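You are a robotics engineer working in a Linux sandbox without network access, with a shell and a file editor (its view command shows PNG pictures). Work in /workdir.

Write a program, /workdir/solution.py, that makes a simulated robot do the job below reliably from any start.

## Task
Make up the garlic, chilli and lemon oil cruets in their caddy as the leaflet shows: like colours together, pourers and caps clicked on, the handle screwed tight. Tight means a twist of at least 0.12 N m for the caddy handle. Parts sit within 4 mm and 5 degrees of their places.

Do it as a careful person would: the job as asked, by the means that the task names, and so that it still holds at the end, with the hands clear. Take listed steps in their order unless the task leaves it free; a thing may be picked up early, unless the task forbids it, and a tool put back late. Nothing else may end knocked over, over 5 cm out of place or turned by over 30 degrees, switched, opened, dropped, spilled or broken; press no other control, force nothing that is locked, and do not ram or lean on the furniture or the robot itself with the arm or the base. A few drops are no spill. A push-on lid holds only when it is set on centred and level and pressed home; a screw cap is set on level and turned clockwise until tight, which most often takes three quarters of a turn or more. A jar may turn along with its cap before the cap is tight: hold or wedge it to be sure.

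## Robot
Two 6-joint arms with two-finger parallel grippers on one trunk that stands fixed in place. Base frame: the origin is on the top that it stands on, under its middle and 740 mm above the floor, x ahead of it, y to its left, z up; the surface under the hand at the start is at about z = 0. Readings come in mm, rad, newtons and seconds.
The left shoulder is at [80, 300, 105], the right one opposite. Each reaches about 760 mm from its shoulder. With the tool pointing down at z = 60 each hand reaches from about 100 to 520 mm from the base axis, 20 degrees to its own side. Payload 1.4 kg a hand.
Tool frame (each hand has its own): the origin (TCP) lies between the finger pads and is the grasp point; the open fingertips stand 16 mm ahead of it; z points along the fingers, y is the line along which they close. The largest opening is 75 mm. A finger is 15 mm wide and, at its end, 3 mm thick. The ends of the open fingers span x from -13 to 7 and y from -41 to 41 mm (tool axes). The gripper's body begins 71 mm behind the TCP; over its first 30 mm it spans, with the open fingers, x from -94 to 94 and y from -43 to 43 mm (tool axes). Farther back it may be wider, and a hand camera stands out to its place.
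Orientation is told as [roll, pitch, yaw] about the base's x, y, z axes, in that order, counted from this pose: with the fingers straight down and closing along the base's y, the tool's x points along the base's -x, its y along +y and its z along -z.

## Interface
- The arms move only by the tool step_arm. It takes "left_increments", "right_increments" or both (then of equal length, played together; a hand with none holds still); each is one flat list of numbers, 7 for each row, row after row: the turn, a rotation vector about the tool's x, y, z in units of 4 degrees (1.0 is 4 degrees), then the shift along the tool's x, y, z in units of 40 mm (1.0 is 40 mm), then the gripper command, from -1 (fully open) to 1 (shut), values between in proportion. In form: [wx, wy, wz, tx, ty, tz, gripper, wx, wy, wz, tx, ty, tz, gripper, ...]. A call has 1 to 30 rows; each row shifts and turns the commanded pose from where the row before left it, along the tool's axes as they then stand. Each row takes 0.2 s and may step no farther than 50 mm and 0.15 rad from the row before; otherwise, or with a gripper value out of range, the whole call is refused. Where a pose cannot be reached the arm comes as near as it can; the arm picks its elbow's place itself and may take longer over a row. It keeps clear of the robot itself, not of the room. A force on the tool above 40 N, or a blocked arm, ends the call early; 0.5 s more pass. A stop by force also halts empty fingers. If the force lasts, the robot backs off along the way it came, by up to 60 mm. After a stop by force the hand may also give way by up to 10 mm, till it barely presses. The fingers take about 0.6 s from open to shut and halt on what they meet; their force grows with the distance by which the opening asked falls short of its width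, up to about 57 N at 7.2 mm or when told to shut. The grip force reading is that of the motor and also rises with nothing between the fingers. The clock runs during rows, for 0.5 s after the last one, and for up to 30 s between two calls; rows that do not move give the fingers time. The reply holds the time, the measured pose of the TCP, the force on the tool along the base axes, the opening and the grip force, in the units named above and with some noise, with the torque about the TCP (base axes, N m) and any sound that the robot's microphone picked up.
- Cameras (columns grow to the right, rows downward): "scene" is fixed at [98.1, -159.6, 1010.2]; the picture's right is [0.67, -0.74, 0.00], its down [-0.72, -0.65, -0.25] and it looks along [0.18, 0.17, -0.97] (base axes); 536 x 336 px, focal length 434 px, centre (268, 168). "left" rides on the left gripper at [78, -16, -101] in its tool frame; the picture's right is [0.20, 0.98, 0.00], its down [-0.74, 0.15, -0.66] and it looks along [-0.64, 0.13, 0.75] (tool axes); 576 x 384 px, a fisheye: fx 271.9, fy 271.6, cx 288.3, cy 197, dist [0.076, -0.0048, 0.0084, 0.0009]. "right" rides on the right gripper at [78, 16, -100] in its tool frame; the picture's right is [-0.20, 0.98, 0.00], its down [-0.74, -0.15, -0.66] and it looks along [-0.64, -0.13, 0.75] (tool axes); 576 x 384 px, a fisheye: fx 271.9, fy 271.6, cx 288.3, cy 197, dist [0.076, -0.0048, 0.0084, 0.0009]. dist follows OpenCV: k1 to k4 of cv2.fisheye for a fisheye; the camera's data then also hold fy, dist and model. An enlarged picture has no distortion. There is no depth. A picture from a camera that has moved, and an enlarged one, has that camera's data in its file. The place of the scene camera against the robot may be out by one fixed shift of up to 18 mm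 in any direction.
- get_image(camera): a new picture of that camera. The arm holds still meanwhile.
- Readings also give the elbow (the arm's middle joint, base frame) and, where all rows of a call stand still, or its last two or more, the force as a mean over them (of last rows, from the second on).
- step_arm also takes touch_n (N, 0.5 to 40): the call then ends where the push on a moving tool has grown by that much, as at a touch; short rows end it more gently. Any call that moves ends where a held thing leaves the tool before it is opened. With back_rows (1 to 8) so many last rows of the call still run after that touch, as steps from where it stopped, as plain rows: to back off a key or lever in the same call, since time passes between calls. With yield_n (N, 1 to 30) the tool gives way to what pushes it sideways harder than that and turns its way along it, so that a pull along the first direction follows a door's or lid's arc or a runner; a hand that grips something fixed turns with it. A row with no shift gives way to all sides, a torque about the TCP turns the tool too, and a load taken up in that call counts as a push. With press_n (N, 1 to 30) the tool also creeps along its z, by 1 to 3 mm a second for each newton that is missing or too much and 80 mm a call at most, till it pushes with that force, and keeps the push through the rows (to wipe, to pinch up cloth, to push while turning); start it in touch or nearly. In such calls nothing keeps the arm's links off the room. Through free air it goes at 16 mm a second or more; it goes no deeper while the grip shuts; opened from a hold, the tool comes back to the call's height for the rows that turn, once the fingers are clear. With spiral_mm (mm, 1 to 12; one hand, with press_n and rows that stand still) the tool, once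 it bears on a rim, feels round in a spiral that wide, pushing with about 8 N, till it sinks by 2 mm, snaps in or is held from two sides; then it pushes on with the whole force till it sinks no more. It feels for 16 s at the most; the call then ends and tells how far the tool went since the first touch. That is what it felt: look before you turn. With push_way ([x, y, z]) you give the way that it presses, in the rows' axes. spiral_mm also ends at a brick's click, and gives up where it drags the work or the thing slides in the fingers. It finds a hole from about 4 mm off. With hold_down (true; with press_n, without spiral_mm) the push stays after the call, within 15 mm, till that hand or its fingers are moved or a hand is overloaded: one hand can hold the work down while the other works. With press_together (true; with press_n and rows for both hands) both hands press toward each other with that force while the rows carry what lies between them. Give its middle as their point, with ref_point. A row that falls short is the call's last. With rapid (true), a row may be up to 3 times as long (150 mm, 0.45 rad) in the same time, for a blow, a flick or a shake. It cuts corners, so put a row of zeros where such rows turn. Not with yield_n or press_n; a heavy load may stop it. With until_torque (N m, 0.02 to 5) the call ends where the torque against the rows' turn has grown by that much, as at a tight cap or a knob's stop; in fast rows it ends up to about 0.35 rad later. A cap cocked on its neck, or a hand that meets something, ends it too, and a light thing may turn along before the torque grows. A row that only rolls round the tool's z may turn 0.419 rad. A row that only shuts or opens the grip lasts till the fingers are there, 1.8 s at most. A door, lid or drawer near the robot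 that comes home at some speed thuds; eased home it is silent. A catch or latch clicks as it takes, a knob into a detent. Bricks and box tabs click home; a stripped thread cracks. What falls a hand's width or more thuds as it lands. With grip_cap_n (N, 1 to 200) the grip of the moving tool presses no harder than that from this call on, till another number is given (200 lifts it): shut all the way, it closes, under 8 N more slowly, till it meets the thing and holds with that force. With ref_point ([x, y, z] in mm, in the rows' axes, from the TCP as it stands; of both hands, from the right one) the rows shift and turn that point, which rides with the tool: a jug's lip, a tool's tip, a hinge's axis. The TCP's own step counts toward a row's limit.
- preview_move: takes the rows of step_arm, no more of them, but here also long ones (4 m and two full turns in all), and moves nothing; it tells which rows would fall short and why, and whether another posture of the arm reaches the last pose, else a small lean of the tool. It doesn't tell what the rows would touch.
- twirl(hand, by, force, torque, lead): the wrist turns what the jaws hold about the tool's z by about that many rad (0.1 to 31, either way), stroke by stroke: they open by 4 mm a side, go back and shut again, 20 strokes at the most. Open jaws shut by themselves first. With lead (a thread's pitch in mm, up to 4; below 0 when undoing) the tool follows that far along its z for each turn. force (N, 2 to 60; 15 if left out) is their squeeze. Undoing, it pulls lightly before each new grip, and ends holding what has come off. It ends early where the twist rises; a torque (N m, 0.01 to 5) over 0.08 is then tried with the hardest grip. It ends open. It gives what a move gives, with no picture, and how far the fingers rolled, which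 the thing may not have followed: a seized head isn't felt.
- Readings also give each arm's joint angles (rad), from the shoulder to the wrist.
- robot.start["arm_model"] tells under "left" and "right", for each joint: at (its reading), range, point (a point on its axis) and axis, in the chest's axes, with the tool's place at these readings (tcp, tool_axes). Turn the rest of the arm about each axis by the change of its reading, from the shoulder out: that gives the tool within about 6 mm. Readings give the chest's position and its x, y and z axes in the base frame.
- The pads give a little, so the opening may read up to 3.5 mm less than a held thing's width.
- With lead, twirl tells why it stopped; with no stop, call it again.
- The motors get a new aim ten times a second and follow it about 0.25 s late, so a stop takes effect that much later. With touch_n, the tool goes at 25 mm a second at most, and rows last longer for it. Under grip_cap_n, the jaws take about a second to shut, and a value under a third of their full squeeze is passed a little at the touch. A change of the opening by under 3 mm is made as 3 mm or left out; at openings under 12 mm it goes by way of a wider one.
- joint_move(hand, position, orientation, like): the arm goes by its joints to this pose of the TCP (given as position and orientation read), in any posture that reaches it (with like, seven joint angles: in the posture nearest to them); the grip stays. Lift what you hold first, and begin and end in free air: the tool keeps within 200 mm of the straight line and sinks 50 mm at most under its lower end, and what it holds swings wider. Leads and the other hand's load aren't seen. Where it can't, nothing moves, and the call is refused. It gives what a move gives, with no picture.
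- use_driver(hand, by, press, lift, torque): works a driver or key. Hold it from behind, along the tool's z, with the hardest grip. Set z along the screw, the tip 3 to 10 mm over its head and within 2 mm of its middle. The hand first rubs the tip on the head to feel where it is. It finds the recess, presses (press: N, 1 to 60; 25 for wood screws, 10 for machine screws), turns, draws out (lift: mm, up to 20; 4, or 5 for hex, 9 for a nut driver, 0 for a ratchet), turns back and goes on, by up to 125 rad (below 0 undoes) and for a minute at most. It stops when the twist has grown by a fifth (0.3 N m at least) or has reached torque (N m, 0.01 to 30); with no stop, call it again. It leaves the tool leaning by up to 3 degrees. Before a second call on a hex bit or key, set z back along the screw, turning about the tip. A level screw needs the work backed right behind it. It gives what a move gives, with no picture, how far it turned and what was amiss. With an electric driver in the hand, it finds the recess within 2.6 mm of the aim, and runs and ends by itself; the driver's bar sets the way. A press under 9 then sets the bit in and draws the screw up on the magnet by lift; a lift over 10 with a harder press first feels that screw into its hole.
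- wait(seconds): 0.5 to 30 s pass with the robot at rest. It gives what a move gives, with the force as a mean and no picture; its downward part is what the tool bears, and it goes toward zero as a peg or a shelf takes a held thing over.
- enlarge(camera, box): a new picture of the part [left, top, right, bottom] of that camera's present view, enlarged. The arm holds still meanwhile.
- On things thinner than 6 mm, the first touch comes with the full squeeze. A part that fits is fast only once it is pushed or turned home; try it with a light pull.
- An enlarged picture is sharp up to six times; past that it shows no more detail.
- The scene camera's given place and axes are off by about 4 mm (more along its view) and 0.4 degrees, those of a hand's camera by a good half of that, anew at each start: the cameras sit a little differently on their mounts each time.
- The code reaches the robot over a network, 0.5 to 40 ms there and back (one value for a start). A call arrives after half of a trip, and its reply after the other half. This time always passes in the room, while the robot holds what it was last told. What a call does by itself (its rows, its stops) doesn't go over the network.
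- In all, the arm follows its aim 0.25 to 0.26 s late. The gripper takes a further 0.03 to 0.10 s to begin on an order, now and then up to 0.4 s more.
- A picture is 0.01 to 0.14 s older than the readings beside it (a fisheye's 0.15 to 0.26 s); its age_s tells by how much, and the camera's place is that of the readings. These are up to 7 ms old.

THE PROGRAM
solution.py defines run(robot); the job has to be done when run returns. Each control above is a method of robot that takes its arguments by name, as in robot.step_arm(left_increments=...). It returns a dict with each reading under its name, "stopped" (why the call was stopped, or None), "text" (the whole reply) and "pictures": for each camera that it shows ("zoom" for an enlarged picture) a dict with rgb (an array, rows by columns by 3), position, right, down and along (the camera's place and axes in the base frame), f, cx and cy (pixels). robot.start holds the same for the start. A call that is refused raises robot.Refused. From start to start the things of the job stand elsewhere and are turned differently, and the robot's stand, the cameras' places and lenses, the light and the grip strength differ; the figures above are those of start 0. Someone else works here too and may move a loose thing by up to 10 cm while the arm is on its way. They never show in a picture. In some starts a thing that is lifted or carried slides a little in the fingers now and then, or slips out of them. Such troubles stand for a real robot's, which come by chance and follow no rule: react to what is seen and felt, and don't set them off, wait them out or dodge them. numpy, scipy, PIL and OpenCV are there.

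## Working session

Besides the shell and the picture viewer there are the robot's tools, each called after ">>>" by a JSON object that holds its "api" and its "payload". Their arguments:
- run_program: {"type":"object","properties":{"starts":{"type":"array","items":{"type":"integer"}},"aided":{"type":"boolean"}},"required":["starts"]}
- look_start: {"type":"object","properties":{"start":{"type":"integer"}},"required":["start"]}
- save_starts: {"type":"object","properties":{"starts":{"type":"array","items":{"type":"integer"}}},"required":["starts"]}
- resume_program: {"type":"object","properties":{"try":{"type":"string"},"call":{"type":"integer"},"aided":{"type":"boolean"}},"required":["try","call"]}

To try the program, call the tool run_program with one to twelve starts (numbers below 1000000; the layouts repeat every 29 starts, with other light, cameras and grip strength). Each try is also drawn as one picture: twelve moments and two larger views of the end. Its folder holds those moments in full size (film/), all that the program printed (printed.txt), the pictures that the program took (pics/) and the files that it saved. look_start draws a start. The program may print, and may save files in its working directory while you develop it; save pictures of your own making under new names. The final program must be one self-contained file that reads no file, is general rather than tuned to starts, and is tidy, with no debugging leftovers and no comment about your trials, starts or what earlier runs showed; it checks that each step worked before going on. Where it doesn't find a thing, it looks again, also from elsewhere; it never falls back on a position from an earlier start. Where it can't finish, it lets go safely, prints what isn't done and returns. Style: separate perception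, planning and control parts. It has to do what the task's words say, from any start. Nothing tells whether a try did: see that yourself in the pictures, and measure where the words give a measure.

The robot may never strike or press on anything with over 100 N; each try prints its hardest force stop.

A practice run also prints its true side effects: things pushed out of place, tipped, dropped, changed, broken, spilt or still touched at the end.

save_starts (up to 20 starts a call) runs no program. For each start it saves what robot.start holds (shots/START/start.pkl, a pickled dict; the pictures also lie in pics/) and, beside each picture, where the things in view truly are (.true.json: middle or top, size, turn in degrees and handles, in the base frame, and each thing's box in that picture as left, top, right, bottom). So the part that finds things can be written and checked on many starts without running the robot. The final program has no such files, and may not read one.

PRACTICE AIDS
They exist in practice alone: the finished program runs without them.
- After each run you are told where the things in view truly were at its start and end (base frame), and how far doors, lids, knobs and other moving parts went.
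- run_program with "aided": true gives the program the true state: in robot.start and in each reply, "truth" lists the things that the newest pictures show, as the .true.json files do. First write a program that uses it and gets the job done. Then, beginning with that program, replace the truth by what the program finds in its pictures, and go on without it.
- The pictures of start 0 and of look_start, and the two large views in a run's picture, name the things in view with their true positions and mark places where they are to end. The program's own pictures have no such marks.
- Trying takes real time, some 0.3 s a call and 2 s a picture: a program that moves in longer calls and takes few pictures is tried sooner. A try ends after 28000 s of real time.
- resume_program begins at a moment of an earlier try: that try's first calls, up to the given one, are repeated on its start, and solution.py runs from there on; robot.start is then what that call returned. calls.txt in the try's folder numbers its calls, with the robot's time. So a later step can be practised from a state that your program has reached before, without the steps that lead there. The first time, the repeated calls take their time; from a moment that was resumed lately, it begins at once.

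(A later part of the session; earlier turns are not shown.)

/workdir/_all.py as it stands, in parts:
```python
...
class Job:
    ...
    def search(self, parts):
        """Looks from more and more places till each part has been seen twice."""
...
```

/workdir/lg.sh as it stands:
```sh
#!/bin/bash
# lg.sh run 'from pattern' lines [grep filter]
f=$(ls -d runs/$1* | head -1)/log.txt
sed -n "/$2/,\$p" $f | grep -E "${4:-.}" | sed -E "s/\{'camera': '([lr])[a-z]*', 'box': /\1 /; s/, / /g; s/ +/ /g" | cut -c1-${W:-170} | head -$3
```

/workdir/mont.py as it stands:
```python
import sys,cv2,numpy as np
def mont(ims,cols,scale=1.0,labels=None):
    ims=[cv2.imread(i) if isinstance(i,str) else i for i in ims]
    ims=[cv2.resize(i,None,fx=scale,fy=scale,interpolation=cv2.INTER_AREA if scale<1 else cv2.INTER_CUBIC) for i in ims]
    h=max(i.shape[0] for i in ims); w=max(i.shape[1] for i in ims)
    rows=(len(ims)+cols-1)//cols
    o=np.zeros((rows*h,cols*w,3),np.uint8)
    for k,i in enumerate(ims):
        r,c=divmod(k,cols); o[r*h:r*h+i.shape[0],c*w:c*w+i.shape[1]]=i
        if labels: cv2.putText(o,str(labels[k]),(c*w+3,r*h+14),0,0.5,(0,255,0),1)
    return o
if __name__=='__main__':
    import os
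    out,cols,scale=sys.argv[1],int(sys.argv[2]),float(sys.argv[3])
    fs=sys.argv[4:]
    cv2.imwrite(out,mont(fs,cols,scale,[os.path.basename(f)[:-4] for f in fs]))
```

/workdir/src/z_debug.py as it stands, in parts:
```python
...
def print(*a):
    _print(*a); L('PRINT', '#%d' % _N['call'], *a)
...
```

```bash
cd /workdir && python3 mont.py m.png 4 0.5 runs/034_start206/ov/{116,119,120,121,126,127,132,141}.jpg; cat src/b_see.py
```

```text
# ======================================================================
# Perception: pictures
# ======================================================================

WOOD_CHROMA = np.array([0.36, 0.59])


def sample(image, uv):
    """The image's values at these (column, row) places; uv has three axes."""
    uv = uv.astype(np.float32)
    values = cv2.remap(image, uv[..., 0], uv[..., 1], cv2.INTER_LINEAR,
                       borderMode=cv2.BORDER_REPLICATE)
    return values.reshape(*uv.shape[:2], -1)


def chroma(image):
    """Log red over green, log green over blue, and log brightness."""
    log = np.log(image + 6)
    return np.dstack([log[..., 0] - log[..., 1], log[..., 1] - log[..., 2], log[..., 1]])


def wood_colour(rgb):
    """The chroma of the table top, which fills most of the upper half of a hand's view."""
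    values = chroma(rgb[10:190, 20:-20].astype(np.float32)).reshape(-1, 3)
    near = np.linalg.norm(values[:, :2] - WOOD_CHROMA, axis=1) < 0.25
    return np.median(values[near], axis=0) if near.sum() > 2000 else np.r_[WOOD_CHROMA, 4.4]


class Picture:
    """One picture with its lens, and the maps of colour and edge direction drawn from it."""

    def __init__(self, data, wood):
        self.image = cv2.GaussianBlur(data["rgb"].astype(np.float32), (0, 0), 0.7)
        self.size = np.array(data["rgb"].shape[1::-1])
        self.focal = np.array([data["f"], data.get("fy", data["f"])])
        self.centre = np.array([data["cx"], data["cy"]]) - 0.5
        self.fisheye = np.array(data["dist"]) if data.get("model") == "fisheye" else None
        axes = np.array([data["right"], data["down"], data["along"]]).T
        self.given_pose = pose(data["position"], rot(cv2.Rodrigues(axes)[0]))
        self.wood = wood
        self._maps = {}

    def project(self, points):
        """Pixels of points given in the camera's frame."""
        xy, z = points[..., :2], points[..., 2:]
        if self.fisheye is None:
            return xy / np.maximum(z, 1e-3) * self.focal + self.centre
        radius = np.hypot(xy[..., :1], xy[..., 1:]) + 1e-9
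        angle = np.minimum(np.arctan2(radius, z), 1.5)
        bent = angle * np.polyval([*self.fisheye[::-1], 1], angle ** 2)
        return xy * (bent / radius) * self.focal + self.centre

    def pixel_rates(self, points):
        """How the pixel of each point moves with the point: n x 2 x 3."""
        steps = self.project(points[:, None] + 0.05 * np.eye(3)) - self.project(points)[:, None]
        return steps.transpose(0, 2, 1) / 0.05

    def holds(self, uv, margin=3):
        return np.all((uv > margin) & (uv < self.size - 1 - margin), axis=-1)

    def maps(self, blur):
        """Colour classes (plain, white, red, yellow) and edge direction at about this blur."""
        octave = max(0, round(2 * math.log2(blur / 0.7)))
        if octave not in self._maps:
            blur = 0.7 * 2 ** (octave / 2)
            values = chroma(cv2.GaussianBlur(self.image, (0, 0), 0.6 * blur))
            values -= (self.wood - np.r_[WOOD_CHROMA, 0]).astype(np.float32)
            a, b, light = cv2.split(values)
            tints = np.dstack([np.zeros_like(a),
                               ramp(np.hypot(a, b), 0.52, 0.32) * ramp(light, -0.7, 0.9),
                               ramp(a - 1.3 * b, 0.12, 0.35), ramp(b - 2 * a, 0.15, 0.45)])
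            values = cv2.GaussianBlur(values * np.float32([1, 0.7, 0.6]), (0, 0), 0.5 * blur)
            dx, dy = (cv2.Sobel(values, -1, *order) * (blur / 8) for order in ((1, 0), (0, 1)))
            xx, xy, yy = (cv2.GaussianBlur((p * q).sum(axis=2), (0, 0), 0.6 * blur)
                          for p, q in ((dx, dx), (dx, dy), (dy, dy)))
            ways = np.dstack([xx - yy, 2 * xy]) / (xx + yy + 0.025 ** 2)[..., None]
            self._maps[octave] = tints, ways
        return self._maps[octave]


# ======================================================================
# Perception: the outline that a thing should show
# ======================================================================

# Points on edges in a thing's frame, with the edge's direction, the way out of
# the thing (zero at a crease), the colour inside and the weight of each.
Outline = namedtuple("Outline", "points along outward tints trust")


def subset(outline, chosen):
    return Outline(*(field[chosen] for field in outline))


def joined(outlines):
    return Outline(*(np.concatenate(fields) for fields in zip(*outlines)))


def lathe_outline(lathe, eye, spacing):
    """The rims and sides of a lathe as seen from eye, hidden or not."""
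    eye = eye - lathe.at
    reach, bearing = math.hypot(*eye[:2]) + 1e-9, heading_of(eye)
    corners = lathe.profile
    runs = np.diff(corners, axis=0)
    normals = unit(runs[:, ::-1] * [1, -1])
    rows = [np.zeros((0, 9))]

    def add(angles, place, along, outward, tints):
        columns = np.broadcast_arrays(angles, *place, *along, *outward, tints)
        rows.append(np.column_stack(columns))

    for i in range(1, len(corners) - 1):
        radius, height = corners[i]
        count = max(12, int(2 * math.pi * radius / spacing))
        angles = np.arange(count) * 2 * math.pi / count
        before, after = (n[0] * (reach * np.cos(angles) - radius) + n[1] * (eye[2] - height) > 0
                         for n in normals[i - 1:i + 1])
        tints = np.where(before, lathe.tints[i - 1], lathe.tints[i])
        if runs[i - 1] @ normals[i] > 0:
            rim = before != after
            add(angles[rim], corners[i], (1, 0, 0), normals[i - 1] + normals[i], tints[rim])
        if i in lathe.creases:
            add(angles[before & after], corners[i], (1, 0, 0), (0, 0), tints[before & after])
    for corner, run, normal, tint in zip(corners, runs, normals, lathe.tints):
        if normal[0] < 0.2 or norm(run) < 2.5:
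            continue
        cos = (corner[0] - normal[1] * (eye[2] - corner[1]) / normal[0]) / reach
        if abs(cos) < 1:
            count = max(1, int(norm(run) / spacing))
            places = corner + (np.arange(count)[:, None] + 0.5) / count * run
            for angle in (-math.acos(cos), math.acos(cos)):
                add(angle, places.T, (0, *unit(run)), normal, tint)
    angle, radius, height, a_round, a_out, a_up, o_out, o_up, tints = np.vstack(rows).T
    out = np.column_stack([np.cos(angle + bearing), np.sin(angle + bearing), 0 * angle])

    def vectors(outward, upward):
        return out * outward[:, None] + UP * upward[:, None]

    return Outline(vectors(radius, height) + lathe.at,
                   vectors(a_out, a_up) + np.cross(UP, out) * a_round[:, None],
                   vectors(o_out, o_up), tints.astype(int), np.full(len(angle), lathe.trust))


def lathe_hides(lathe, eye, points, skin):
    """Which of the points lie behind the lathe by more than skin, seen from eye."""
    rays = points - eye
    far = np.linalg.norm(rays, axis=1)[:, None]
    (x, y, z), (dx, dy, dz) = eye - lathe.at, (rays / far).T[:, :, None]
    (r0, z0), (r1, z1) = lathe.profile[:-1].T, lathe.profile[1:].T
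    flat = z0 == z1
    slope = (r1 - r0) / np.where(flat, 1, z1 - z0)
    wide = r0 + slope * (z - z0)
    a = dx ** 2 + dy ** 2 - (slope * dz) ** 2 + 1e-12
    b = x * dx + y * dy - wide * slope * dz
    square = b ** 2 - a * (x ** 2 + y ** 2 - wide ** 2)
    t = (z0 - z) / (dz + 1e-12)
    across = np.hypot(x + t * dx, y + t * dy)
    hit = flat & (t > 0) & (t < far - skin) & ((across - r0) * (across - r1) < 0)
    for sign in (-1, 1):
        t = (sign * np.sqrt(np.abs(square)) - b) / a
        hit |= ((square > 0) & (t > 0) & (t < far - skin)
                & ((z + t * dz - z0) * (z + t * dz - z1) < 0))
    return hit.any(axis=1)


def block_hides(planes, eye, points, swell):
    """Which points lie behind a convex block, given by its faces and swollen by so much."""
    start = planes[:, :3] @ eye + planes[:, 3] - swell
    rate = (points - eye) @ planes[:, :3].T
    t = -start / (rate + 1e-12)
    enter = np.where(rate < 0, t, 0).max(axis=1)
    return enter < np.minimum(np.where(rate >= 0, t, 1).min(axis=1), 1)


FINGER_BLOCK = ConvexHull(np.vstack([
    FINGER_BACK, FINGER_FRONT,
    [(5.6, 0, 16), (5.6, 0, -60), (5.6, 27, -60), (-75, 0, -60), (-75, 20, -60)]])).equations
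PALM_BLOCK = ConvexHull(list(itertools.product((-90, 12), (-64, 64), (-59, -82)))).equations


def gripper_hides(opening, eye, points, swell=0.6):
    """Which points the gripper hides from its own camera; all in the tool's frame."""
    hidden = block_hides(PALM_BLOCK, eye, points, swell)
    for mirror in ([1, 1, 1], [1, -1, 1]):
        shift = np.array([0, opening / 2, 0])
        hidden |= block_hides(FINGER_BLOCK, eye * mirror - shift, points * mirror - shift, swell)
    return hidden


def straight_outline(a, b, outward, spacing, trust=1.0):
    """The outline of a straight edge from a to b."""
    count = int(norm(b - a) / spacing) + 1
    return Outline(a + (np.arange(count)[:, None] + 0.5) / count * (b - a),
                   np.tile(unit(b - a), (count, 1)), np.tile(outward, (count, 1)),
                   np.full(count, PLAIN), np.full(count, trust))


def finger_outline(opening):
    """The outline of both fingers in the tool's frame."""
    pieces = []
    for edge, outward in ((FINGER_BACK, (-1, -1, 1)), (FINGER_FRONT, (0, 1, 0))):
        for mirror in np.array([(1, 1, 1), (1, -1, 1)]):
            corners = (edge + [0, opening / 2, 0]) * mirror
            pieces += [straight_outline(a, b, outward * mirror, 1.5)
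                       for a, b in zip(corners[:-1], corners[1:])]
    return joined(pieces)


def tray_outline():
    """The straight parts of the outer edge of the tray's rim."""
    pieces = []
    for outward in map(level, np.arange(4) * math.pi / 2):
        middle = outward * [*TRAY_HALF - 0.3, 0] + UP * (TRAY_RIM - 1.2)
        half = np.cross(UP, outward) * [*TRAY_HALF - 16, 0]
        pieces.append(straight_outline(middle - half, middle + half, outward, 4, 0.03))
    return joined(pieces)


def own_outline(kind, colour, eye, spacing, pieces=None):
    """The outline that a thing, or its first few pieces, shows to an eye in its frame."""
    if kind == "tray":
        return tray_outline()
    outline = joined([lathe_outline(lathe, eye, spacing) for lathe in SHAPES[kind][:pieces]])
    outline.tints[outline.tints == OWN] = colour
    return subset(outline, ~thing_hides(kind, eye, outline.points, 1.5))


def coloured_faces(kind):
    """Points spread over the coloured faces of a thing, with their normals and shares of area."""
    lathe, rows = SHAPES[kind][0], []
    for corner, run, tint in zip(lathe.profile, np.diff(lathe.profile, axis=0), lathe.tints):
        for share, angle in itertools.product((0.3, 0.7), np.arange(0, 360, 15) * DEG):
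            (radius, height), (out, up) = corner + share * run, unit(run[::-1] * [1, -1])
            rows.append((*radius * level(angle) + UP * height, *out * level(angle) + UP * up,
                         (tint == OWN) * radius * norm(run)))
    rows = np.array(rows)
    return rows[:, :3], rows[:, 3:6], rows[:, 6] / rows[:, 6].sum()


def thing_hides(kind, eye, points, skin):
    hidden = np.zeros(len(points), bool)
    for lathe in SHAPES[kind]:
        if lathe.opaque:
            hidden |= lathe_hides(lathe, eye, points, skin)
    return hidden


# ======================================================================
# Perception: matching an outline to a picture
# ======================================================================

# A thing's pose in the camera's frame, what the picture tells about a twist of
# that pose (information matrix and vector), how well its edges and colours
# matched, and the square of how many sigmas it lies from where it was expected.
Fit = namedtuple("Fit", "pose information pull matched tinted surprise")
INDEPENDENT_EDGES = 24


def edge_pixels(picture, seen_pose, outline):
    """Pixels of an outline, its outward normals there, and the pixels' rates of motion."""
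    points = apply(seen_pose, outline.points)
    rates = picture.pixel_rates(points) @ seen_pose[:3, :3]
    along, outward = (np.einsum("nij,nj->ni", rates, v) for v in (outline.along, outline.outward))
    normals = unit(along[:, ::-1] * [1, -1])
    normals[(normals * outward).sum(axis=1) < 0] *= -1
    return picture.project(points), normals, rates


def pixels_per_mm(picture, seen_pose, outline):
    middle = apply(seen_pose, outline.points.mean(axis=0))
    return norm(picture.pixel_rates(middle[None])) / math.sqrt(2)


def shift_scores(picture, seen_pose, outline, shifts, step):
    """How well the outline's edges and colours match after each shift (camera frame)."""
    scale = pixels_per_mm(picture, seen_pose, outline)
    tints, ways = picture.maps(max(1.0, 0.55 * step * scale))
    _, normals, _ = edge_pixels(picture, seen_pose, outline)
    uv = picture.project(apply(seen_pose, outline.points) + shifts[:, None])
    weights = outline.trust * picture.holds(uv)
    doubled = np.column_stack([normals[:, 0] ** 2 - normals[:, 1] ** 2, 2 * normals.prod(axis=1)])
    edges = ((sample(ways, uv) * doubled).sum(axis=2) * weights).sum(axis=1) / outline.trust.sum()
    tinted = np.flatnonzero(outline.tints)
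    if len(tinted) < 4:
        return edges
    inset = normals[tinted] * max(1.5, 1.7 * scale) * outline.outward[tinted].any(axis=1)[:, None]
    inside, outside = (sample(tints, uv[:, tinted] + way)[:, np.arange(len(tinted)),
                                                          outline.tints[tinted]]
                       for way in (-inset, 2 * inset))
    colour = ((inside - 0.4 * outside) * weights[:, tinted]).mean(axis=1)
    return 0.6 * edges + 0.5 * colour


def edge_candidates(picture, uv, normals, outline, reach, inset):
    """Edges along each normal: their distances, their merits, and the colour inside them."""
    offsets = np.arange(-reach - inset, reach + inset + 0.1, 0.5)
    places = uv[:, None] + offsets[:, None] * normals[:, None]
    beside = (normals[:, ::-1] * [1, -1])[:, None]
    values = sum(sample(picture.image, places + k * beside) for k in (-1.2, 0, 1.2)) / 3
    tint = sample(picture.maps(0.7)[0], places)[np.arange(len(uv)), :, outline.tints]
    pad = int(2 * inset)
    slope = np.linalg.norm(values[:, 2:] - values[:, :-2], axis=2)
    low, mid, high = (slope[:, pad - 1 + k:len(offsets) - pad - 1 + k] for k in (-1, 0, 1))
    distances = offsets[pad:-pad] + 0.25 * np.clip(
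        (low - high) / (low - 2 * mid + high - 1e-9), -2, 2)
    merits = ((mid >= low) & (mid > high)) * mid ** 2 / (mid ** 2 + 7.0 ** 2)
    inside, outside = tint[:, :-2 * pad], tint[:, 2 * pad:]
    vivid = ((outline.tints > WHITE) & outline.outward.any(axis=1))[:, None]
    merits *= np.where(vivid, (0.15 + 0.85 * inside) * (1 - 0.6 * outside), 1)
    return distances, merits, inside


def fit_outline(picture, seen_pose, outline, spread, start, slack_mm):
    """Draws an outline onto the picture's edges.

    spread is the covariance of a twist of seen_pose. The search begins at the
    pose start and looks slack_mm to either side of each edge. A seventh unknown
    takes up a swelling or shrinking of the whole outline by blur or glare.
    """
    scale = pixels_per_mm(picture, start, outline)
    fine = max(0.55, 0.22 * scale)
    prior = np.zeros((7, 7))
    prior[:6, :6] = np.linalg.inv(spread + np.diag([1e-4] * 3 + [1e-8] * 3))
    prior[6, 6] = 1 / (0.25 ** 2 + (0.05 * scale) ** 2)
    worth = outline.trust * min(1, INDEPENDENT_EDGES / outline.trust.sum()) / fine ** 2
    state = np.r_[twist_of(inverse(seen_pose) @ start), 0.0]
    for stage in (1.0, 0.6, 0.3):
        reach = math.ceil(max(3 * fine, stage * slack_mm * scale))
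        uv, normals, rates = edge_pixels(picture, seen_pose @ motion(state[:6]), outline)
        distances, merits, inside = edge_candidates(
            picture, uv, normals, outline, reach, max(2, round(0.8 * scale)))
        push = np.einsum("ni,nij->nj", normals, rates)
        jacobian = np.column_stack([push, np.cross(outline.points, push),
                                    outline.outward.any(axis=1)])
        origin, rows = np.r_[state[:6], 0.0], np.arange(len(uv))
        for width in np.geomspace(max(0.6 * reach, fine), max(0.25 * reach, fine), 6):
            misses = distances - (jacobian @ (state - origin))[:, None]
            weights = merits / (1 + (misses / width) ** 2) ** 2
            best = weights.argmax(axis=1)
            weights = weights[rows, best] * worth
            information = jacobian.T @ (jacobian * weights[:, None])
            pull = jacobian.T @ (weights * distances[rows, best]) + information @ origin
            state = np.linalg.solve(information + prior, pull)
    near = np.exp(-0.5 * (misses[rows, best] / (1.3 * fine)) ** 2)
    matched = np.average(near * ramp(merits[rows, best], 0.03, 0.3), weights=outline.trust)
    tinted = [inside[rows, best][outline.tints == colour].mean() / (0.5 if colour == WHITE else 1)
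              for colour in COLOURS if (outline.tints == colour).sum() >= 6]
    swell = information[:6, 6] / (information[6, 6] + prior[6, 6])
    return Fit(seen_pose @ motion(state[:6]),
               information[:6, :6] - np.outer(swell, information[6, :6]),
               pull[:6] - swell * pull[6], matched, min(tinted, default=1.0),
               state[:6] @ prior[:6, :6] @ state[:6])


def likely_starts(picture, seen_pose, outline, spread):
    """The shifts of seen_pose, within its spread, that match best.

    Also tells how coarse they are and how widely they were sought, in mm.
    """
    middle = outline.points.mean(axis=0)
    carry = seen_pose[:3, :3] @ adjoint(pose(-middle))[:3]
    variances, axes = np.linalg.eigh(carry @ spread @ carry.T)
    sigmas = np.sqrt(np.maximum(variances, 1e-6))
    scale = pixels_per_mm(picture, seen_pose, outline)
    rates = picture.pixel_rates(apply(seen_pose, outline.points[::4])) @ axes
    seen_sigmas = sigmas * np.sqrt((rates ** 2).sum(axis=1).mean(axis=0)) / scale
    if seen_sigmas.max() < 0.6:
        return [seen_pose], 1.8, seen_sigmas.max()
    step = max(0.8, 1 / scale)
    while np.prod(2 * np.round(3 * seen_sigmas / step) + 1) > 2500:
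        step *= 1.2
    counts = np.round(3 * seen_sigmas / step).astype(int)
    cells = np.array(list(itertools.product(*(np.arange(-n, n + 1) for n in counts))))
    grid = cells * step / seen_sigmas
    shifts = (grid * sigmas) @ axes.T
    sparse = subset(outline, slice(None, None, 1 + len(outline.points) // 150))
    scores = shift_scores(picture, seen_pose, sparse, shifts, step) - 0.01 * (grid ** 2).sum(axis=1)
    starts, least = [], scores.max() - 0.2
    while len(starts) < 4 and scores.max() > least:
        best = scores.argmax()
        starts.append(shifted(seen_pose, shifts[best]))
        scores[np.linalg.norm(cells - cells[best], axis=1) * step < 2 + 2 * step] = -math.inf
    return starts, 1.5 + step, seen_sigmas.max()
```

View /workdir/m.png

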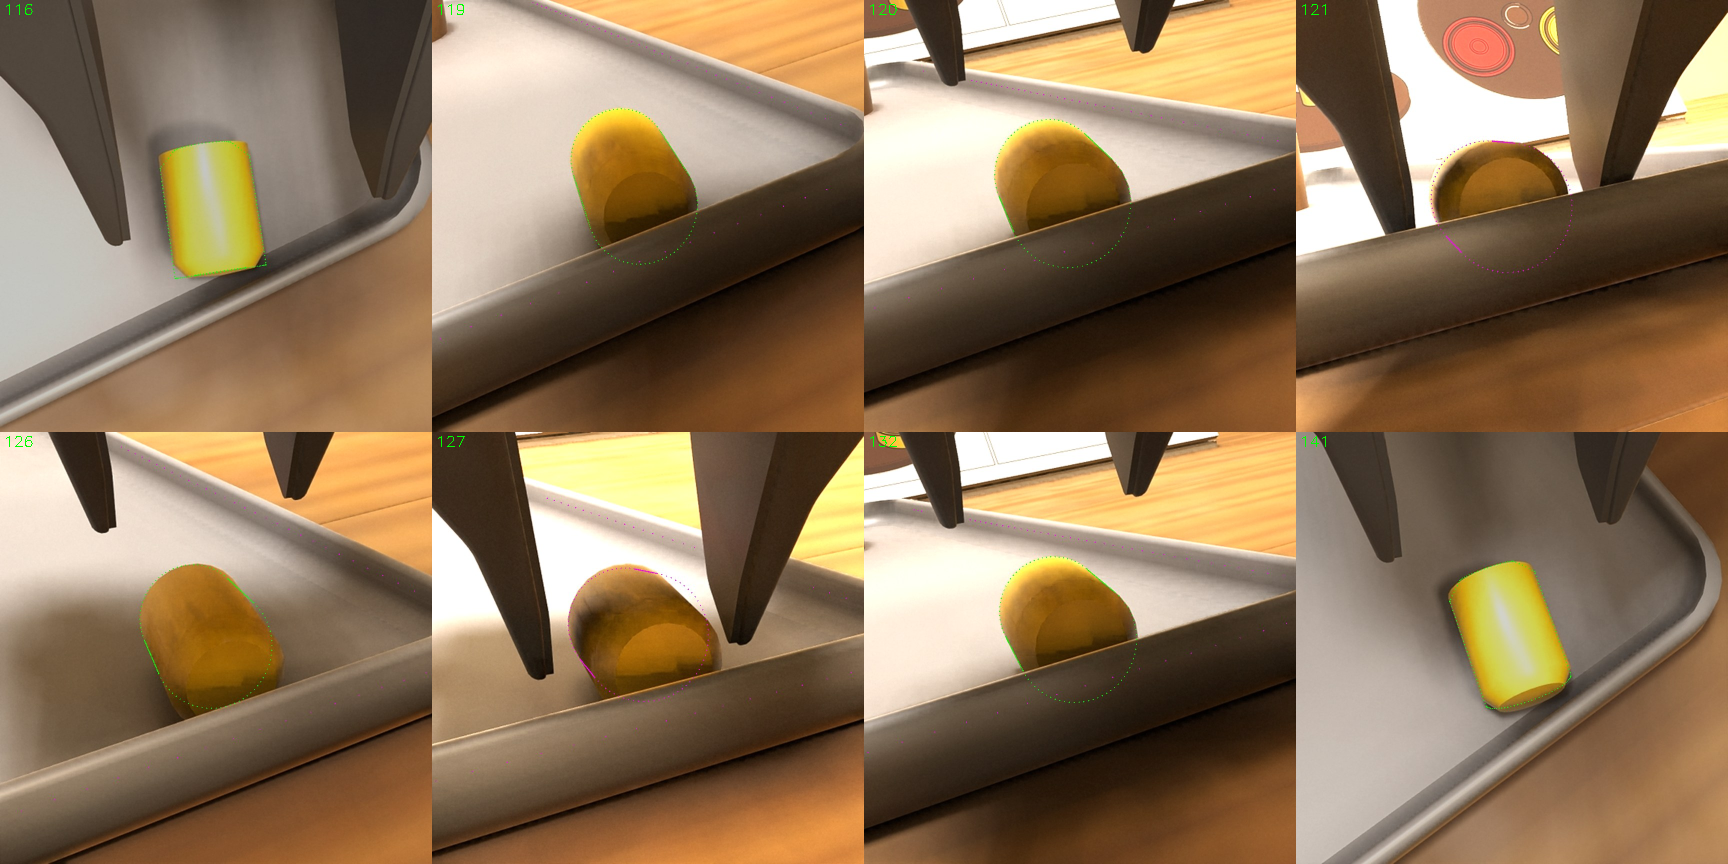

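```bash
cd /workdir && python3 - <<'E'
import re
for run in ('034_start209','034_start204','034_start203','034_start211','034_start213'):
    L=open(f'runs/{run}/log.txt').read().split('\n'); print('==',run)
    for i,l in enumerate(L):
        if l.startswith('PRINT') and 'Trying' in l:
            j=max(k for k in range(i) if ' PIC ' in L[k]); name=re.search(r'the ((?:\w+ )?(?:cap|pourer|infuser|cruet|caddy|handle))',l)
            s=[x for x in L[j:i] if 'PIC' in x or 'WAY' in x or (name and name[1] in x and 'seen' in x or 'missing' in x or 'hidden' in x and 'tray' not in x)]
            print(re.sub(r' +',' ',l[6:70]),'|',' | '.join(re.sub(r" +|\{.*|d \[.*?\]",' ',x)[:115] for x in s[:3]))
E
```

```text
== 034_start209
#357 Trying again: the white cap is not where it was | #356 PIC 88   |  white cap missing m0.20 t1.7 s0 v1.00 b0.6; m0.37 t1.8 s3 v1.00 b5.1;   at [257.9 -33.2 11.7] lean 90.3  |  WAY False m0.22 t1.6 s0 v1.00 b0.0; m0.26 t1.5 s0 v1.00 b0.0; m0.07 t1.7 s0 v1.00 b0.0; head -44
#366 Trying again: the white cap lies otherwise than it seemed | #365 PIC 92   |  white cap seen m0.65 t0.5 s0 v1.00 b0.2; m0.66 t0.5 s0 v1.00 b4.8;   at [262.3 -33.7 13. ] lean 90.4  |  WAY True m0.68 t0.5 s0 v1.00 b0.0; m0.92 t0.5 s3 v1.00 b0.0; m0.92 t0.5 s3 v1.00 b0.0; head 39
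#412 Trying again: the red cap is not where it was | #411 PIC 103   |  red cap missing m0.00 t0.0 s0 v1.00 b0.4; m0.00 t0.0 s0 v1.00 b4.7;   at [259.1 -99. 15.3] lean 0.1 
#466 Trying again: the yellow cap is not where it was | #465 PIC 119   |  yellow cap hidden m0.51 t0.2 s0 v1.00 b1.5; m0.51 t0.2 s0 v1.00 b4.7;   at [ 289.9 -255.1 8.4] lean 89.6  |  WAY False m0.12 t0.2 s0 v1.00 b0.0; m0.21 t0.1 s0 v1.00 b0.0; m0.15 t0.3 s0 v1.00 b0.0; head 170
#482 Trying again: the yellow cap lies otherwise than it seemed | #481 PIC 127   |  yellow cap missing m0.25 t0.6 s2 v1.00 b2.3; m0.25 t0.6 s0 v1.00 b5.3;   at [ 290.7 -256.1 8.6] lean 40.9  |  WAY True m0.52 t0.9 s2 v1.00 b0.0; m0.30 t0.7 s0 v1.00 b0.0; m0.98 t1.0 s1 v1.00 b0.0; head 169
#495 Trying again: the yellow cap lies otherwise than it seemed | #494 PIC 133   |  yellow cap seen m0.55 t0.2 s1 v1.00 b1.6; m0.55 t0.2 s0 v1.00 b4.1;   at [ 289.3 -255.4 7.7] lean 90.1  |  WAY True m0.17 t0.1 s1 v1.00 b0.0; m0.17 t0.3 s0 v0.94 b0.0; m0.68 t0.8 s4 v1.00 b0.0; head 161
#508 Trying again: the yellow cap is not where it was | #507 PIC 138   |  yellow cap missing m0.45 t0.3 s0 v1.00 b1.5; m0.48 t0.3 s0 v1.00 b4.6;   at [ 289.1 -256.6 5.7] lean 84.9  |  WAY False m0.20 t0.1 s0 v1.00 b0.0; m0.09 t0.4 s0 v1.00 b0.0; m0.21 t0.1 s0 v0.99 b0.0; head 168
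== 034_start204
#368 Trying again: the white cap lies otherwise than it seemed | #367 PIC 90   |  white cap missing m0.21 t0.4 s0 v1.00 b0.3; m0.57 t0.4 s3 v1.00 b4.7;   at [242. -36.4 12.4] lean 90.2  |  WAY True m0.47 t0.4 s2 v1.00 b0.0; m0.18 t0.8 s0 v1.00 b0.0; m0.90 t0.4 s0 v1.00 b0.0; head 32
#438 Trying again: the yellow cap lies otherwise than it seemed | #437 PIC 109   |  yellow cap seen m0.95 t0.9 s1 v1.00 b0.2;   at [ 248.6 -148.3 12.1] lean 89.1  |  WAY True m0.96 t0.9 s0 v1.00 b0.0; m0.95 t0.9 s0 v1.00 b0.0; m0.95 t0.9 s0 v1.00 b0.0; head -113
== 034_start203
#211 Trying again: the caddy is not where it was | #211 PIC 56   |  red cruet missing m0.46 t0.0 s3 v0.43 b1.4; m0.48 t0.0 s0 v0.42 b6.0;   at [272.6 91.9 71.7] lean 0.1 
#444 Trying again: the white cap lies otherwise than it seemed | #443 PIC 111   |  white cap seen m0.55 t0.7 s2 v1.00 b0.2; m0.56 t0.7 s0 v1.00 b4.8;   at [262.7 -40.9 12.7] lean 90.3  |  WAY True m0.18 t1.3 s0 v1.00 b0.0; m0.09 t1.3 s0 v1.00 b0.0; m0.93 t0.7 s0 v1.00 b0.0; head -78
== 034_start211
#277 Trying again: the red pourer is not where it was | #276 PIC 71   |  red pourer missing m0.09 t0.1 s0 v1.00 b1.9; m0.15 t0.1 s8 v0.90 b4.6;   at [ 259.2 -231.5 33.1] lean 0.1 
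#437 Trying again: the yellow cap lies otherwise than it seemed | #436 PIC 107   |  yellow cap seen m0.73 t0.9 s1 v1.00 b0.2;   at [ 215.8 -311.9 7.4] lean 89.9  |  WAY True m0.73 t0.9 s0 v1.00 b0.0; m0.91 t0.9 s0 v1.00 b0.0; m0.91 t0.9 s0 v1.00 b0.0; head 0
== 034_start213
#188 Trying again: the fingers did not close on the red infuser | #181 PIC 48   |  red infuser seen m0.72 t0.5 s1 v0.93 b2.0;   at [397. -79.5 53.2] lean 0.2 
#213 Trying again: the caddy is not where it was | #213 PIC 57   |  red cruet missing m0.49 t0.0 s1 v0.49 b1.0; m0.48 t0.0 s0 v0.50 b5.8;   at [349.8 21. 71.4] lean 0.3 
#513 Trying again: the yellow cap lies otherwise than it seemed | #512 PIC 121   |  yellow cap seen m0.59 t0.4 s0 v1.00 b1.4; m0.59 t0.4 s0 v1.00 b5.2;   at [ 255. -259.8 11.6] lean 90.3  |  WAY True m0.13 t0.4 s0 v0.83 b0.0; m0.12 t0.3 s0 v0.88 b0.0; m0.69 t0.9 s3 v1.00 b0.0; head -155
#519 Trying again: the yellow cap needs another grasp | #518 PIC 124   |  yellow cap seen m0.88 t0.9 s5 v1.00 b0.2;   at [ 256. -257.5 7.9] lean 90.7  |  WAY False m0.97 t0.9 s2 v1.00 b0.0; m0.97 t0.9 s2 v1.00 b0.0; m0.62 t1.0 s1 v1.00 b0.0; head -148
#645 Trying again: the handle did not go in | #635 PIC 158   |  handle seen m0.85 t1.0 s0 v0.59 b1.3;   at [324.1 65. 140. ] lean 0.5 
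```

```bash
cd /workdir && for r in 209 204 203; do echo == $r; grep -E "white cap|== pick|PLAN .*(pourer|infuser)" runs/034_start$r/log.txt | grep -v REACH | sed -E 's/ +/ /g; s/d \[[^]]*\]//; s/cpu.*//' | awk '/== pick \[.red cap/{exit} {print}' | awk '/white cap (seen|miss|hid)/{n++; if(n>3 && $0 !~ /missing/){last=$0; next}} {if(last){print last; last=""} print; if($0 ~ /==/) n=3}' | cut -c1-140 | grep -v "== pick.*\(cruet\|infuser\)\|PLAN.*infuser" | head -24; done
```

```text
== 209
 FIND white cap True m0.59 t1.2 s0 v1.00 b0.0; m0.77 t1.2 s2 v1.00 b0.0; m0.81 t1.2 s1 v1.00 b0.0; (array([248.8, -32.1, 9.4]), 'lean 91')
 white cap seen m0.85 t1.3 s3 v1.00 b0.9;  at [252.8 -30.5 11.3] lean 91.1 
 white cap seen m0.83 t1.3 s0 v1.00 b0.4;  at [252.7 -30.5 11.1] lean 91.3 
 white cap seen m0.78 t1.3 s1 v1.00 b0.3;  at [251.9 -31.5 11.8] lean 91.0 
 white cap seen m0.50 t1.1 s0 v1.00 b0.4; m0.66 t1.2 s0 v1.00 b4.9;  at [261.4 -37.6 9.3] lean 91.6 
 white cap missing m0.42 t1.0 s1 v1.00 b0.8; m0.53 t1.3 s3 v1.00 b5.0;  at [260.2 -36.9 9.4] lean 91.6 
 white cap missing m0.49 t1.1 s1 v1.00 b0.8; m0.51 t1.0 s0 v1.00 b4.9;  at [261.8 -35.7 9.3] lean 91.6 
 white cap seen m0.50 t1.0 s0 v1.00 b0.6; m0.65 t1.3 s5 v1.00 b5.0;  at [261.4 -35.5 9.4] lean 91.4 
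 white cap missing m0.29 t1.5 s3 v1.00 b2.0; m0.61 t1.4 s2 v1.00 b4.9;  at [262.6 -34.8 9.3] lean 91.4 
 white cap seen m0.45 t1.3 s1 v1.00 b0.6; m0.75 t1.4 s1 v1.00 b5.0;  at [258.7 -35.5 9.3] lean 91.3 
== pick ['white pourer'] 
PLAN white pourer ('left', 'cost 0.4 tilt 15 open 63', 'gap', 3.0, 'w', 47, None)
 white cap missing m0.36 t1.3 s0 v1.00 b0.5; m0.49 t1.3 s0 v1.00 b4.9;  at [258.6 -35.4 9.3] lean 91.3 
== pick ['red pourer'] 
PLAN red pourer ('left', 'cost 0.8 tilt 30 open 63', 'gap', 3.0, 'w', 47, None)
== pick ['yellow pourer'] 
PLAN yellow pourer ('left', 'cost 0.4 tilt 15 open 63', 'gap', 3.0, 'w', 47, None)
 white cap missing m0.39 t1.1 s1 v1.00 b0.7; m0.60 t1.2 s1 v0.90 b5.0;  at [258.5 -35.3 9.3] lean 91.3 
 white cap seen m0.55 t1.3 s1 v1.00 b0.4; m0.65 t1.3 s0 v1.00 b5.0;  at [258.5 -35.3 9.7] lean 91.1 
== make_up ['white cap'] 
== pick ['white cap'] 
PLAN white cap ('right', 'cost 2.7 tilt 55 open 32', 'gap', 3.0, 'w', 16, (4, 'lean 0'))
 white cap missing m0.39 t1.7 s1 v1.00 b0.6; m0.47 t1.6 s0 v1.00 b5.1;  at [257.6 -33.4 11.7] lean 90.3 
 white cap missing m0.34 t1.2 s0 v1.00 b0.6; m0.59 t1.6 s3 v1.00 b5.0;  at [257.6 -33.3 11.7] lean 90.3 
== 204
 FIND white cap True m0.39 t1.1 s0 v0.77 b0.0; m0.53 t1.0 s0 v1.00 b0.0; m0.80 t1.4 s1 v1.00 b0.0; (array([241.6, -41.8, 9.1]), 'lean 89')
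 white cap seen m0.92 t1.3 s1 v1.00 b1.0;  at [240.4 -44. 9.8] lean 89.5 
 white cap seen m0.78 t1.3 s2 v1.00 b0.5;  at [240.2 -41.2 11.9] lean 89.9 
 white cap seen m0.91 t1.3 s0 v1.00 b0.3;  at [240.2 -40.2 12. ] lean 90.0 
 white cap missing m0.48 t1.0 s1 v1.00 b0.7; m0.61 t1.0 s0 v1.00 b4.8;  at [240.4 -40.3 12.1] lean 90.0 
 white cap missing m0.33 t1.1 s1 v1.00 b0.6; m0.57 t1.4 s2 v1.00 b4.8;  at [239.7 -39.2 12.1] lean 89.9 
 white cap missing m0.42 t1.2 s0 v0.94 b0.4; m0.55 t1.1 s1 v0.92 b5.0;  at [239.7 -38.8 12.2] lean 89.9 
 white cap missing m0.44 t0.8 s1 v1.00 b0.6; m0.51 t1.0 s1 v1.00 b4.6;  at [239.8 -38.4 12.3] lean 89.9 
 white cap missing m0.36 t1.8 s9 v0.66 b0.7; m0.49 t1.8 s1 v0.66 b5.0;  at [239.8 -37.5 12.5] lean 89.8 
 white cap seen m0.59 t1.3 s0 v1.00 b0.3; m0.82 t1.3 s3 v1.00 b5.0;  at [241.6 -36. 12.9] lean 89.6 
== pick ['white pourer'] 
PLAN white pourer ('left', 'cost 0.4 tilt 15 open 63', 'gap', 3.0, 'w', 47, None)
 white cap seen m0.59 t1.2 s2 v0.49 b0.4; m0.64 t1.4 s0 v0.53 b4.9;  at [241.2 -34.8 14.2] lean 90.3 
== pick ['red pourer'] 
PLAN red pourer ('right', 'cost 0.6 tilt 25 open 63', 'gap', 3.0, 'w', 47, None)
 white cap missing m0.38 t1.5 s0 v1.00 b1.7; m0.50 t1.7 s2 v1.00 b4.3;  at [241.4 -34.6 14.2] lean 90.3 
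== pick ['yellow pourer'] 
PLAN yellow pourer ('left', 'cost 0.4 tilt 15 open 63', 'gap', 3.0, 'w', 47, None)
 white cap missing m0.29 t1.3 s3 v1.00 b0.7; m0.38 t1.4 s0 v1.00 b4.9;  at [241.2 -34.6 14.2] lean 90.4 
 white cap missing m0.49 t1.3 s1 v1.00 b0.3; m0.64 t1.3 s1 v1.00 b4.9;  at [241.2 -34.6 14.2] lean 90.4 
== make_up ['white cap'] 
== pick ['white cap'] 
PLAN white cap ('left', 'cost 3.4 tilt -45 open 32', 'gap', 3.0, 'w', 16, (4, 'lean 0'))
 white cap missing m0.24 t0.3 s0 v1.00 b0.4; m0.58 t0.3 s2 v1.00 b4.9;  at [242.1 -36.4 12.4] lean 90.2 
== 203
 FIND white cap True m0.37 t1.1 s0 v0.93 b0.0; m0.48 t1.0 s0 v1.00 b0.0; m0.82 t1.4 s0 v1.00 b0.0; (array([254.8, -28.5, 9.3]), 'lean 90')
 white cap seen m0.81 t1.4 s2 v1.00 b0.6;  at [254.5 -30.9 11.1] lean 89.6 
 white cap seen m0.69 t1.5 s1 v1.00 b0.5; m0.80 t1.5 s1 v1.00 b5.0;  at [255.2 -31.6 11.1] lean 90.7 
 white cap seen m0.82 t1.4 s1 v1.00 b0.5;  at [253.1 -35.5 11.7] lean 91.2 
 white cap missing m0.37 t1.8 s1 v1.00 b1.3; m0.52 t1.9 s2 v1.00 b5.3;  at [253.9 -36.3 11.5] lean 91.2 
 white cap missing m0.31 t1.3 s0 v1.00 b0.5; m0.62 t1.6 s2 v1.00 b4.9;  at [253.8 -41.4 11.4] lean 91.2 
 white cap missing m0.35 t1.3 s0 v1.00 b0.4; m0.59 t1.4 s0 v1.00 b4.9;  at [253.8 -41.8 11.4] lean 91.1 
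 white cap missing m0.30 t1.2 s0 v1.00 b0.8; m0.44 t1.4 s2 v1.00 b4.6;  at [254.1 -41.6 11.4] lean 91.1 
 white cap missing m0.39 t1.7 s0 v1.00 b1.3; m0.46 t1.8 s1 v1.00 b5.0;  at [254.9 -40.8 11.4] lean 91.1 
 white cap hidden m0.54 t1.6 s2 v1.00 b2.0; m0.62 t1.6 s1 v1.00 b5.3;  at [255.8 -39.2 11.4] lean 91.0 
 white cap missing m0.36 t1.3 s0 v1.00 b0.6; m0.55 t1.5 s1 v1.00 b4.8;  at [257.2 -38.9 11.4] lean 91.0 
 white cap seen m0.43 t1.6 s3 v0.73 b0.6; m0.74 t1.7 s0 v0.68 b4.9;  at [254.9 -39.1 11.2] lean 90.6 
 white cap missing m0.48 t1.4 s3 v0.95 b2.1; m0.59 t1.4 s0 v0.92 b5.1;  at [255.2 -39. 11.2] lean 90.6 
 white cap missing m0.41 t1.2 s9 v1.00 b1.7; m0.45 t1.2 s2 v1.00 b5.2;  at [255.4 -39. 11.2] lean 90.6 
 white cap missing m0.30 t1.4 s3 v1.00 b1.3; m0.56 t1.5 s2 v1.00 b5.0;  at [255.5 -38.9 11.2] lean 90.6 
 white cap missing m0.36 t1.5 s6 v1.00 b2.0; m0.42 t1.7 s3 v1.00 b5.1;  at [255.6 -38.9 11.2] lean 90.6 
 white cap seen m0.63 t1.6 s0 v1.00 b2.0; m0.59 t1.9 s5 v1.00 b5.3;  at [256.5 -38.9 10.6] lean 90.3 
 white cap missing m0.22 t1.0 s0 v1.00 b0.4; m0.43 t1.2 s4 v1.00 b4.9;  at [256.6 -38.9 10.6] lean 90.3 
 white cap seen m0.56 t1.7 s1 v0.78 b0.4; m0.64 t1.7 s0 v0.76 b5.0;  at [256.4 -38.9 10.7] lean 90.0 
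 white cap missing m0.33 t0.7 s0 v1.00 b0.4; m0.57 t0.7 s1 v1.00 b5.0;  at [256.3 -39. 10.7] lean 89.9 
== pick ['white pourer'] 
PLAN white pourer ('left', 'cost 0.5 tilt 20 open 63', 'gap', 3.0, 'w', 47, None)
 white cap seen m0.36 t1.5 s0 v1.00 b0.3; m0.73 t1.5 s4 v1.00 b4.9;  at [259.4 -39.3 10.9] lean 90.8 
== pick ['red pourer'] 
```

```bash
cd /workdir && python3 mont.py m.png 4 0.5 runs/034_start209/ov/{118,119,133,138}.jpg runs/034_start213/ov/{120,121,048,057}.jpg; cat t42.py | head -20; W=170 ./lg.sh 034_start213 "== pick \['red infuser" 26 | grep -v "white\|yellow\|tray\|cap \|pourer\|handle\|cruet\|caddy"; W=150 ./lg.sh 034_start213 "^#635 " 16
```

```text
from dev import *
data=pickle.load(open('/tmp/caps.pkl','rb')); starts={}
def view_of(d):
    run=d['run']
    if run not in starts: starts[run]=next(stream(f'runs/{run}/rec.pkl'))[2]
    s=d['snap']; B=Belief(starts[run]); tool=B.tools[s['side']]
    tool.set_reading(s['tool']); tool.camera.local=inverse(tool.pose)@s['camera']; tool.opening=s['opening']; B.covariance*=1e-3
    o=B.tools[other_side(s['side'])]; o.set_reading(o.kinematics.chain(parking_joints(o.kinematics))[0])
    for p in B.parts.values():
        if p.name in s['parts']: B.put(p,None,s['parts'][p.name]); p.found=p.known=True
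    return View(B,tool,Picture(d['pic'],s['wood'])),next(p for p in B.parts.values() if p.name==d['name'])
def meas(v,part,sp):
    eye=inverse(sp)[:3,3]; z=22 if eye[2]>11 else 0; cos=abs(unit(eye-UP*z)[2])
    rr=np.arange(0,4.9,0.6); an=np.arange(24)*15*DEG
    pts=np.array([[r*level(a)+UP*z for a in an] for r in rr]); seen=apply(sp,pts.reshape(-1,3))
    uv=v.picture.project(seen).reshape(len(rr),24,2)
    b=np.log(sample(cv2.GaussianBlur(v.picture.image,(0,0),2),uv)[...,:2].mean(axis=2)+6)
    return z,cos,v.in_sight(seen,part).mean(),np.median(np.ptp(b[5:],axis=0)),np.median(np.ptp(b,axis=0)),np.percentile(np.ptp(b,axis=0),30),np.percentile(np.ptp(b[4:],axis=0),30)
if __name__=='__main__':
  out=[]
== pick ['red infuser'] cpu 46
PLAN red infuser ('left' 'cost 1.6 tilt 30 open 46' 'gap' 3.0 'w' 25 None)
#166 step r n=28 t=241.1 p=[231.0 -377.5 297.8] F=[1.18 0.88 -0.13] M=[-0.01 -0.01 0.01] w=37.2 
 REACH left red infuser 2.0
#167 step l n=30 t=247.8 p=[389.9 -74.5 161.9] F=[0.1 0.2 0.2] M=[-0.01 0.0 0.04] w=46.1 
#168 step l n=2 t=248.7 p=[389.9 -74.5 161.8] F=[-0.21 0.9 0.02] M=[0.01 0.03 0.01] w=46.1 
#169 PIC 45 {'camera': 'left'}
 red infuser seen m0.69 t0.7 s0 v0.93 b0.8; m0.70 t0.7 s0 v0.93 b5.0; d [0.01 0.41 0.17] at [397. -79.4 53.2] lean 0.2 
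#170 PIC 46 l [213 0 363 150]}
 red infuser seen m0.86 t0.9 s1 v0.93 b0.2; d [0.03 0.14 0.22] at [397. -79.5 53.2] lean 0.2 
#171 step l n=2 t=250.4 p=[387.3 -78.0 160.5] F=[-0.2 -0.2 -0.9] M=[0.01 -0.01 -0.02] w=46.1 
#172 step l n=4 t=251.7 p=[386.3 -78.6 129.5] F=[2.2 -1.8 0.4] M=[-0.01 0.04 0.02] w=46.1 
#173 step l n=2 t=252.6 p=[388.8 -78.3 135.1] F=[0.2 -0.3 -0.8] M=[0.01 0.01 0.0] w=46.1 
#174 PIC 47 l [198 0 383 185]}
 red infuser seen m0.84 t0.8 s2 v0.94 b2.1; d [1.7 0.92 0.55] at [397. -79.5 53.2] lean 0.2 
#175 step l n=2 t=254.0 p=[390.3 -77.2 135.4] F=[-2.0 1.0 -1.7] M=[0.01 -0.01 0.05] w=46.1 
#176 step l n=3 t=255.5 p=[389.1 -75.0 110.4] F=[0.7 -2.1 0.5] M=[0.03 0.06 0.04] w=46.1 {'touch_n': 12} 
#177 step l n=2 t=256.5 p=[390.3 -76.3 116.1] F=[-1.0 1.4 -0.1] M=[0.0 0.0 -0.03] w=46.1 
#178 step l n=2 t=257.4 p=[389.8 -76.7 116.1] F=[0.5 -0.6 0.9] M=[-0.01 -0.01 0.03] w=46.1 
#635 PIC 158 r [332 38 462 168]}
 caddy seen m0.71 t0.8 s0 v0.40 b0.2; d [-0.02 0.06 0.03] at [323.4 65.6 14.9] lean 0.4 
 handle seen m0.85 t1.0 s0 v0.59 b1.3; d [ 0.28 -0.24 0.2 ] at [324.1 65. 140. ] lean 0.5 
 REL handle off [-0.28 -0.62 16.17] lean 0.2 sig [0.38 0.46 0.69] true 
#636 step r n=21 t=1020.0 p=[229.7 -378.4 295.9] F=[0.44 -0.4 0.69] M=[0.03 0.0 0.0] w=74.5 
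#637 step l n=2 t=1021.4 p=[316.7 68.4 242.3] F=[0.4 -1.1 -0.3] M=[0.0 0.02 -0.02] w=26.7 
#638 step l n=2 t=1022.6 p=[316.2 67.5 243.0] F=[0.0 -0.4 -1.8] M=[-0.02 0.01 0.02] w=26.7 
#639 step l n=2 t=1023.7 p=[316.6 67.7 242.9] F=[0.0 0.4 -1.3] M=[-0.01 0.0 -0.01] w=26.7 
#640 step l n=2 t=1024.9 p=[316.8 67.9 242.9] F=[-0.5 0.6 -1.0] M=[0.0 0.03 0.01] w=26.7 
#641 step l n=2 t=1026.0 p=[318.4 66.0 239.5] F=[0.9 -0.9 0.9] M=[-0.01 0.08 -0.01] w=26.7 
#642 step l n=2 t=1027.1 p=[317.7 67.8 239.4] F=[-0.3 -0.9 2.3] M=[0.03 0.07 0.03] w=26.7 
#643 step l n=1 t=1028.0 p=[317.5 68.2 239.1] F=[0.8 -2.3 5.5] M=[0.04 0.04 0.0] w=26.7 
#644 step l n=1 t=1029.0 p=[317.2 67.6 238.3] F=[-0.6 1.1 5.8] M=[0.02 0.02 0.01] w=26.7 
#645 step l n=5 t=1030.7 p=[316.5 67.7 239.2] F=[-0.1 0.8 0.5] M=[-0.03 0.02 -0.04] w=26.7 
PRINT #645 Trying again: the handle did not go in
== carry ['handle'] cpu 278
```

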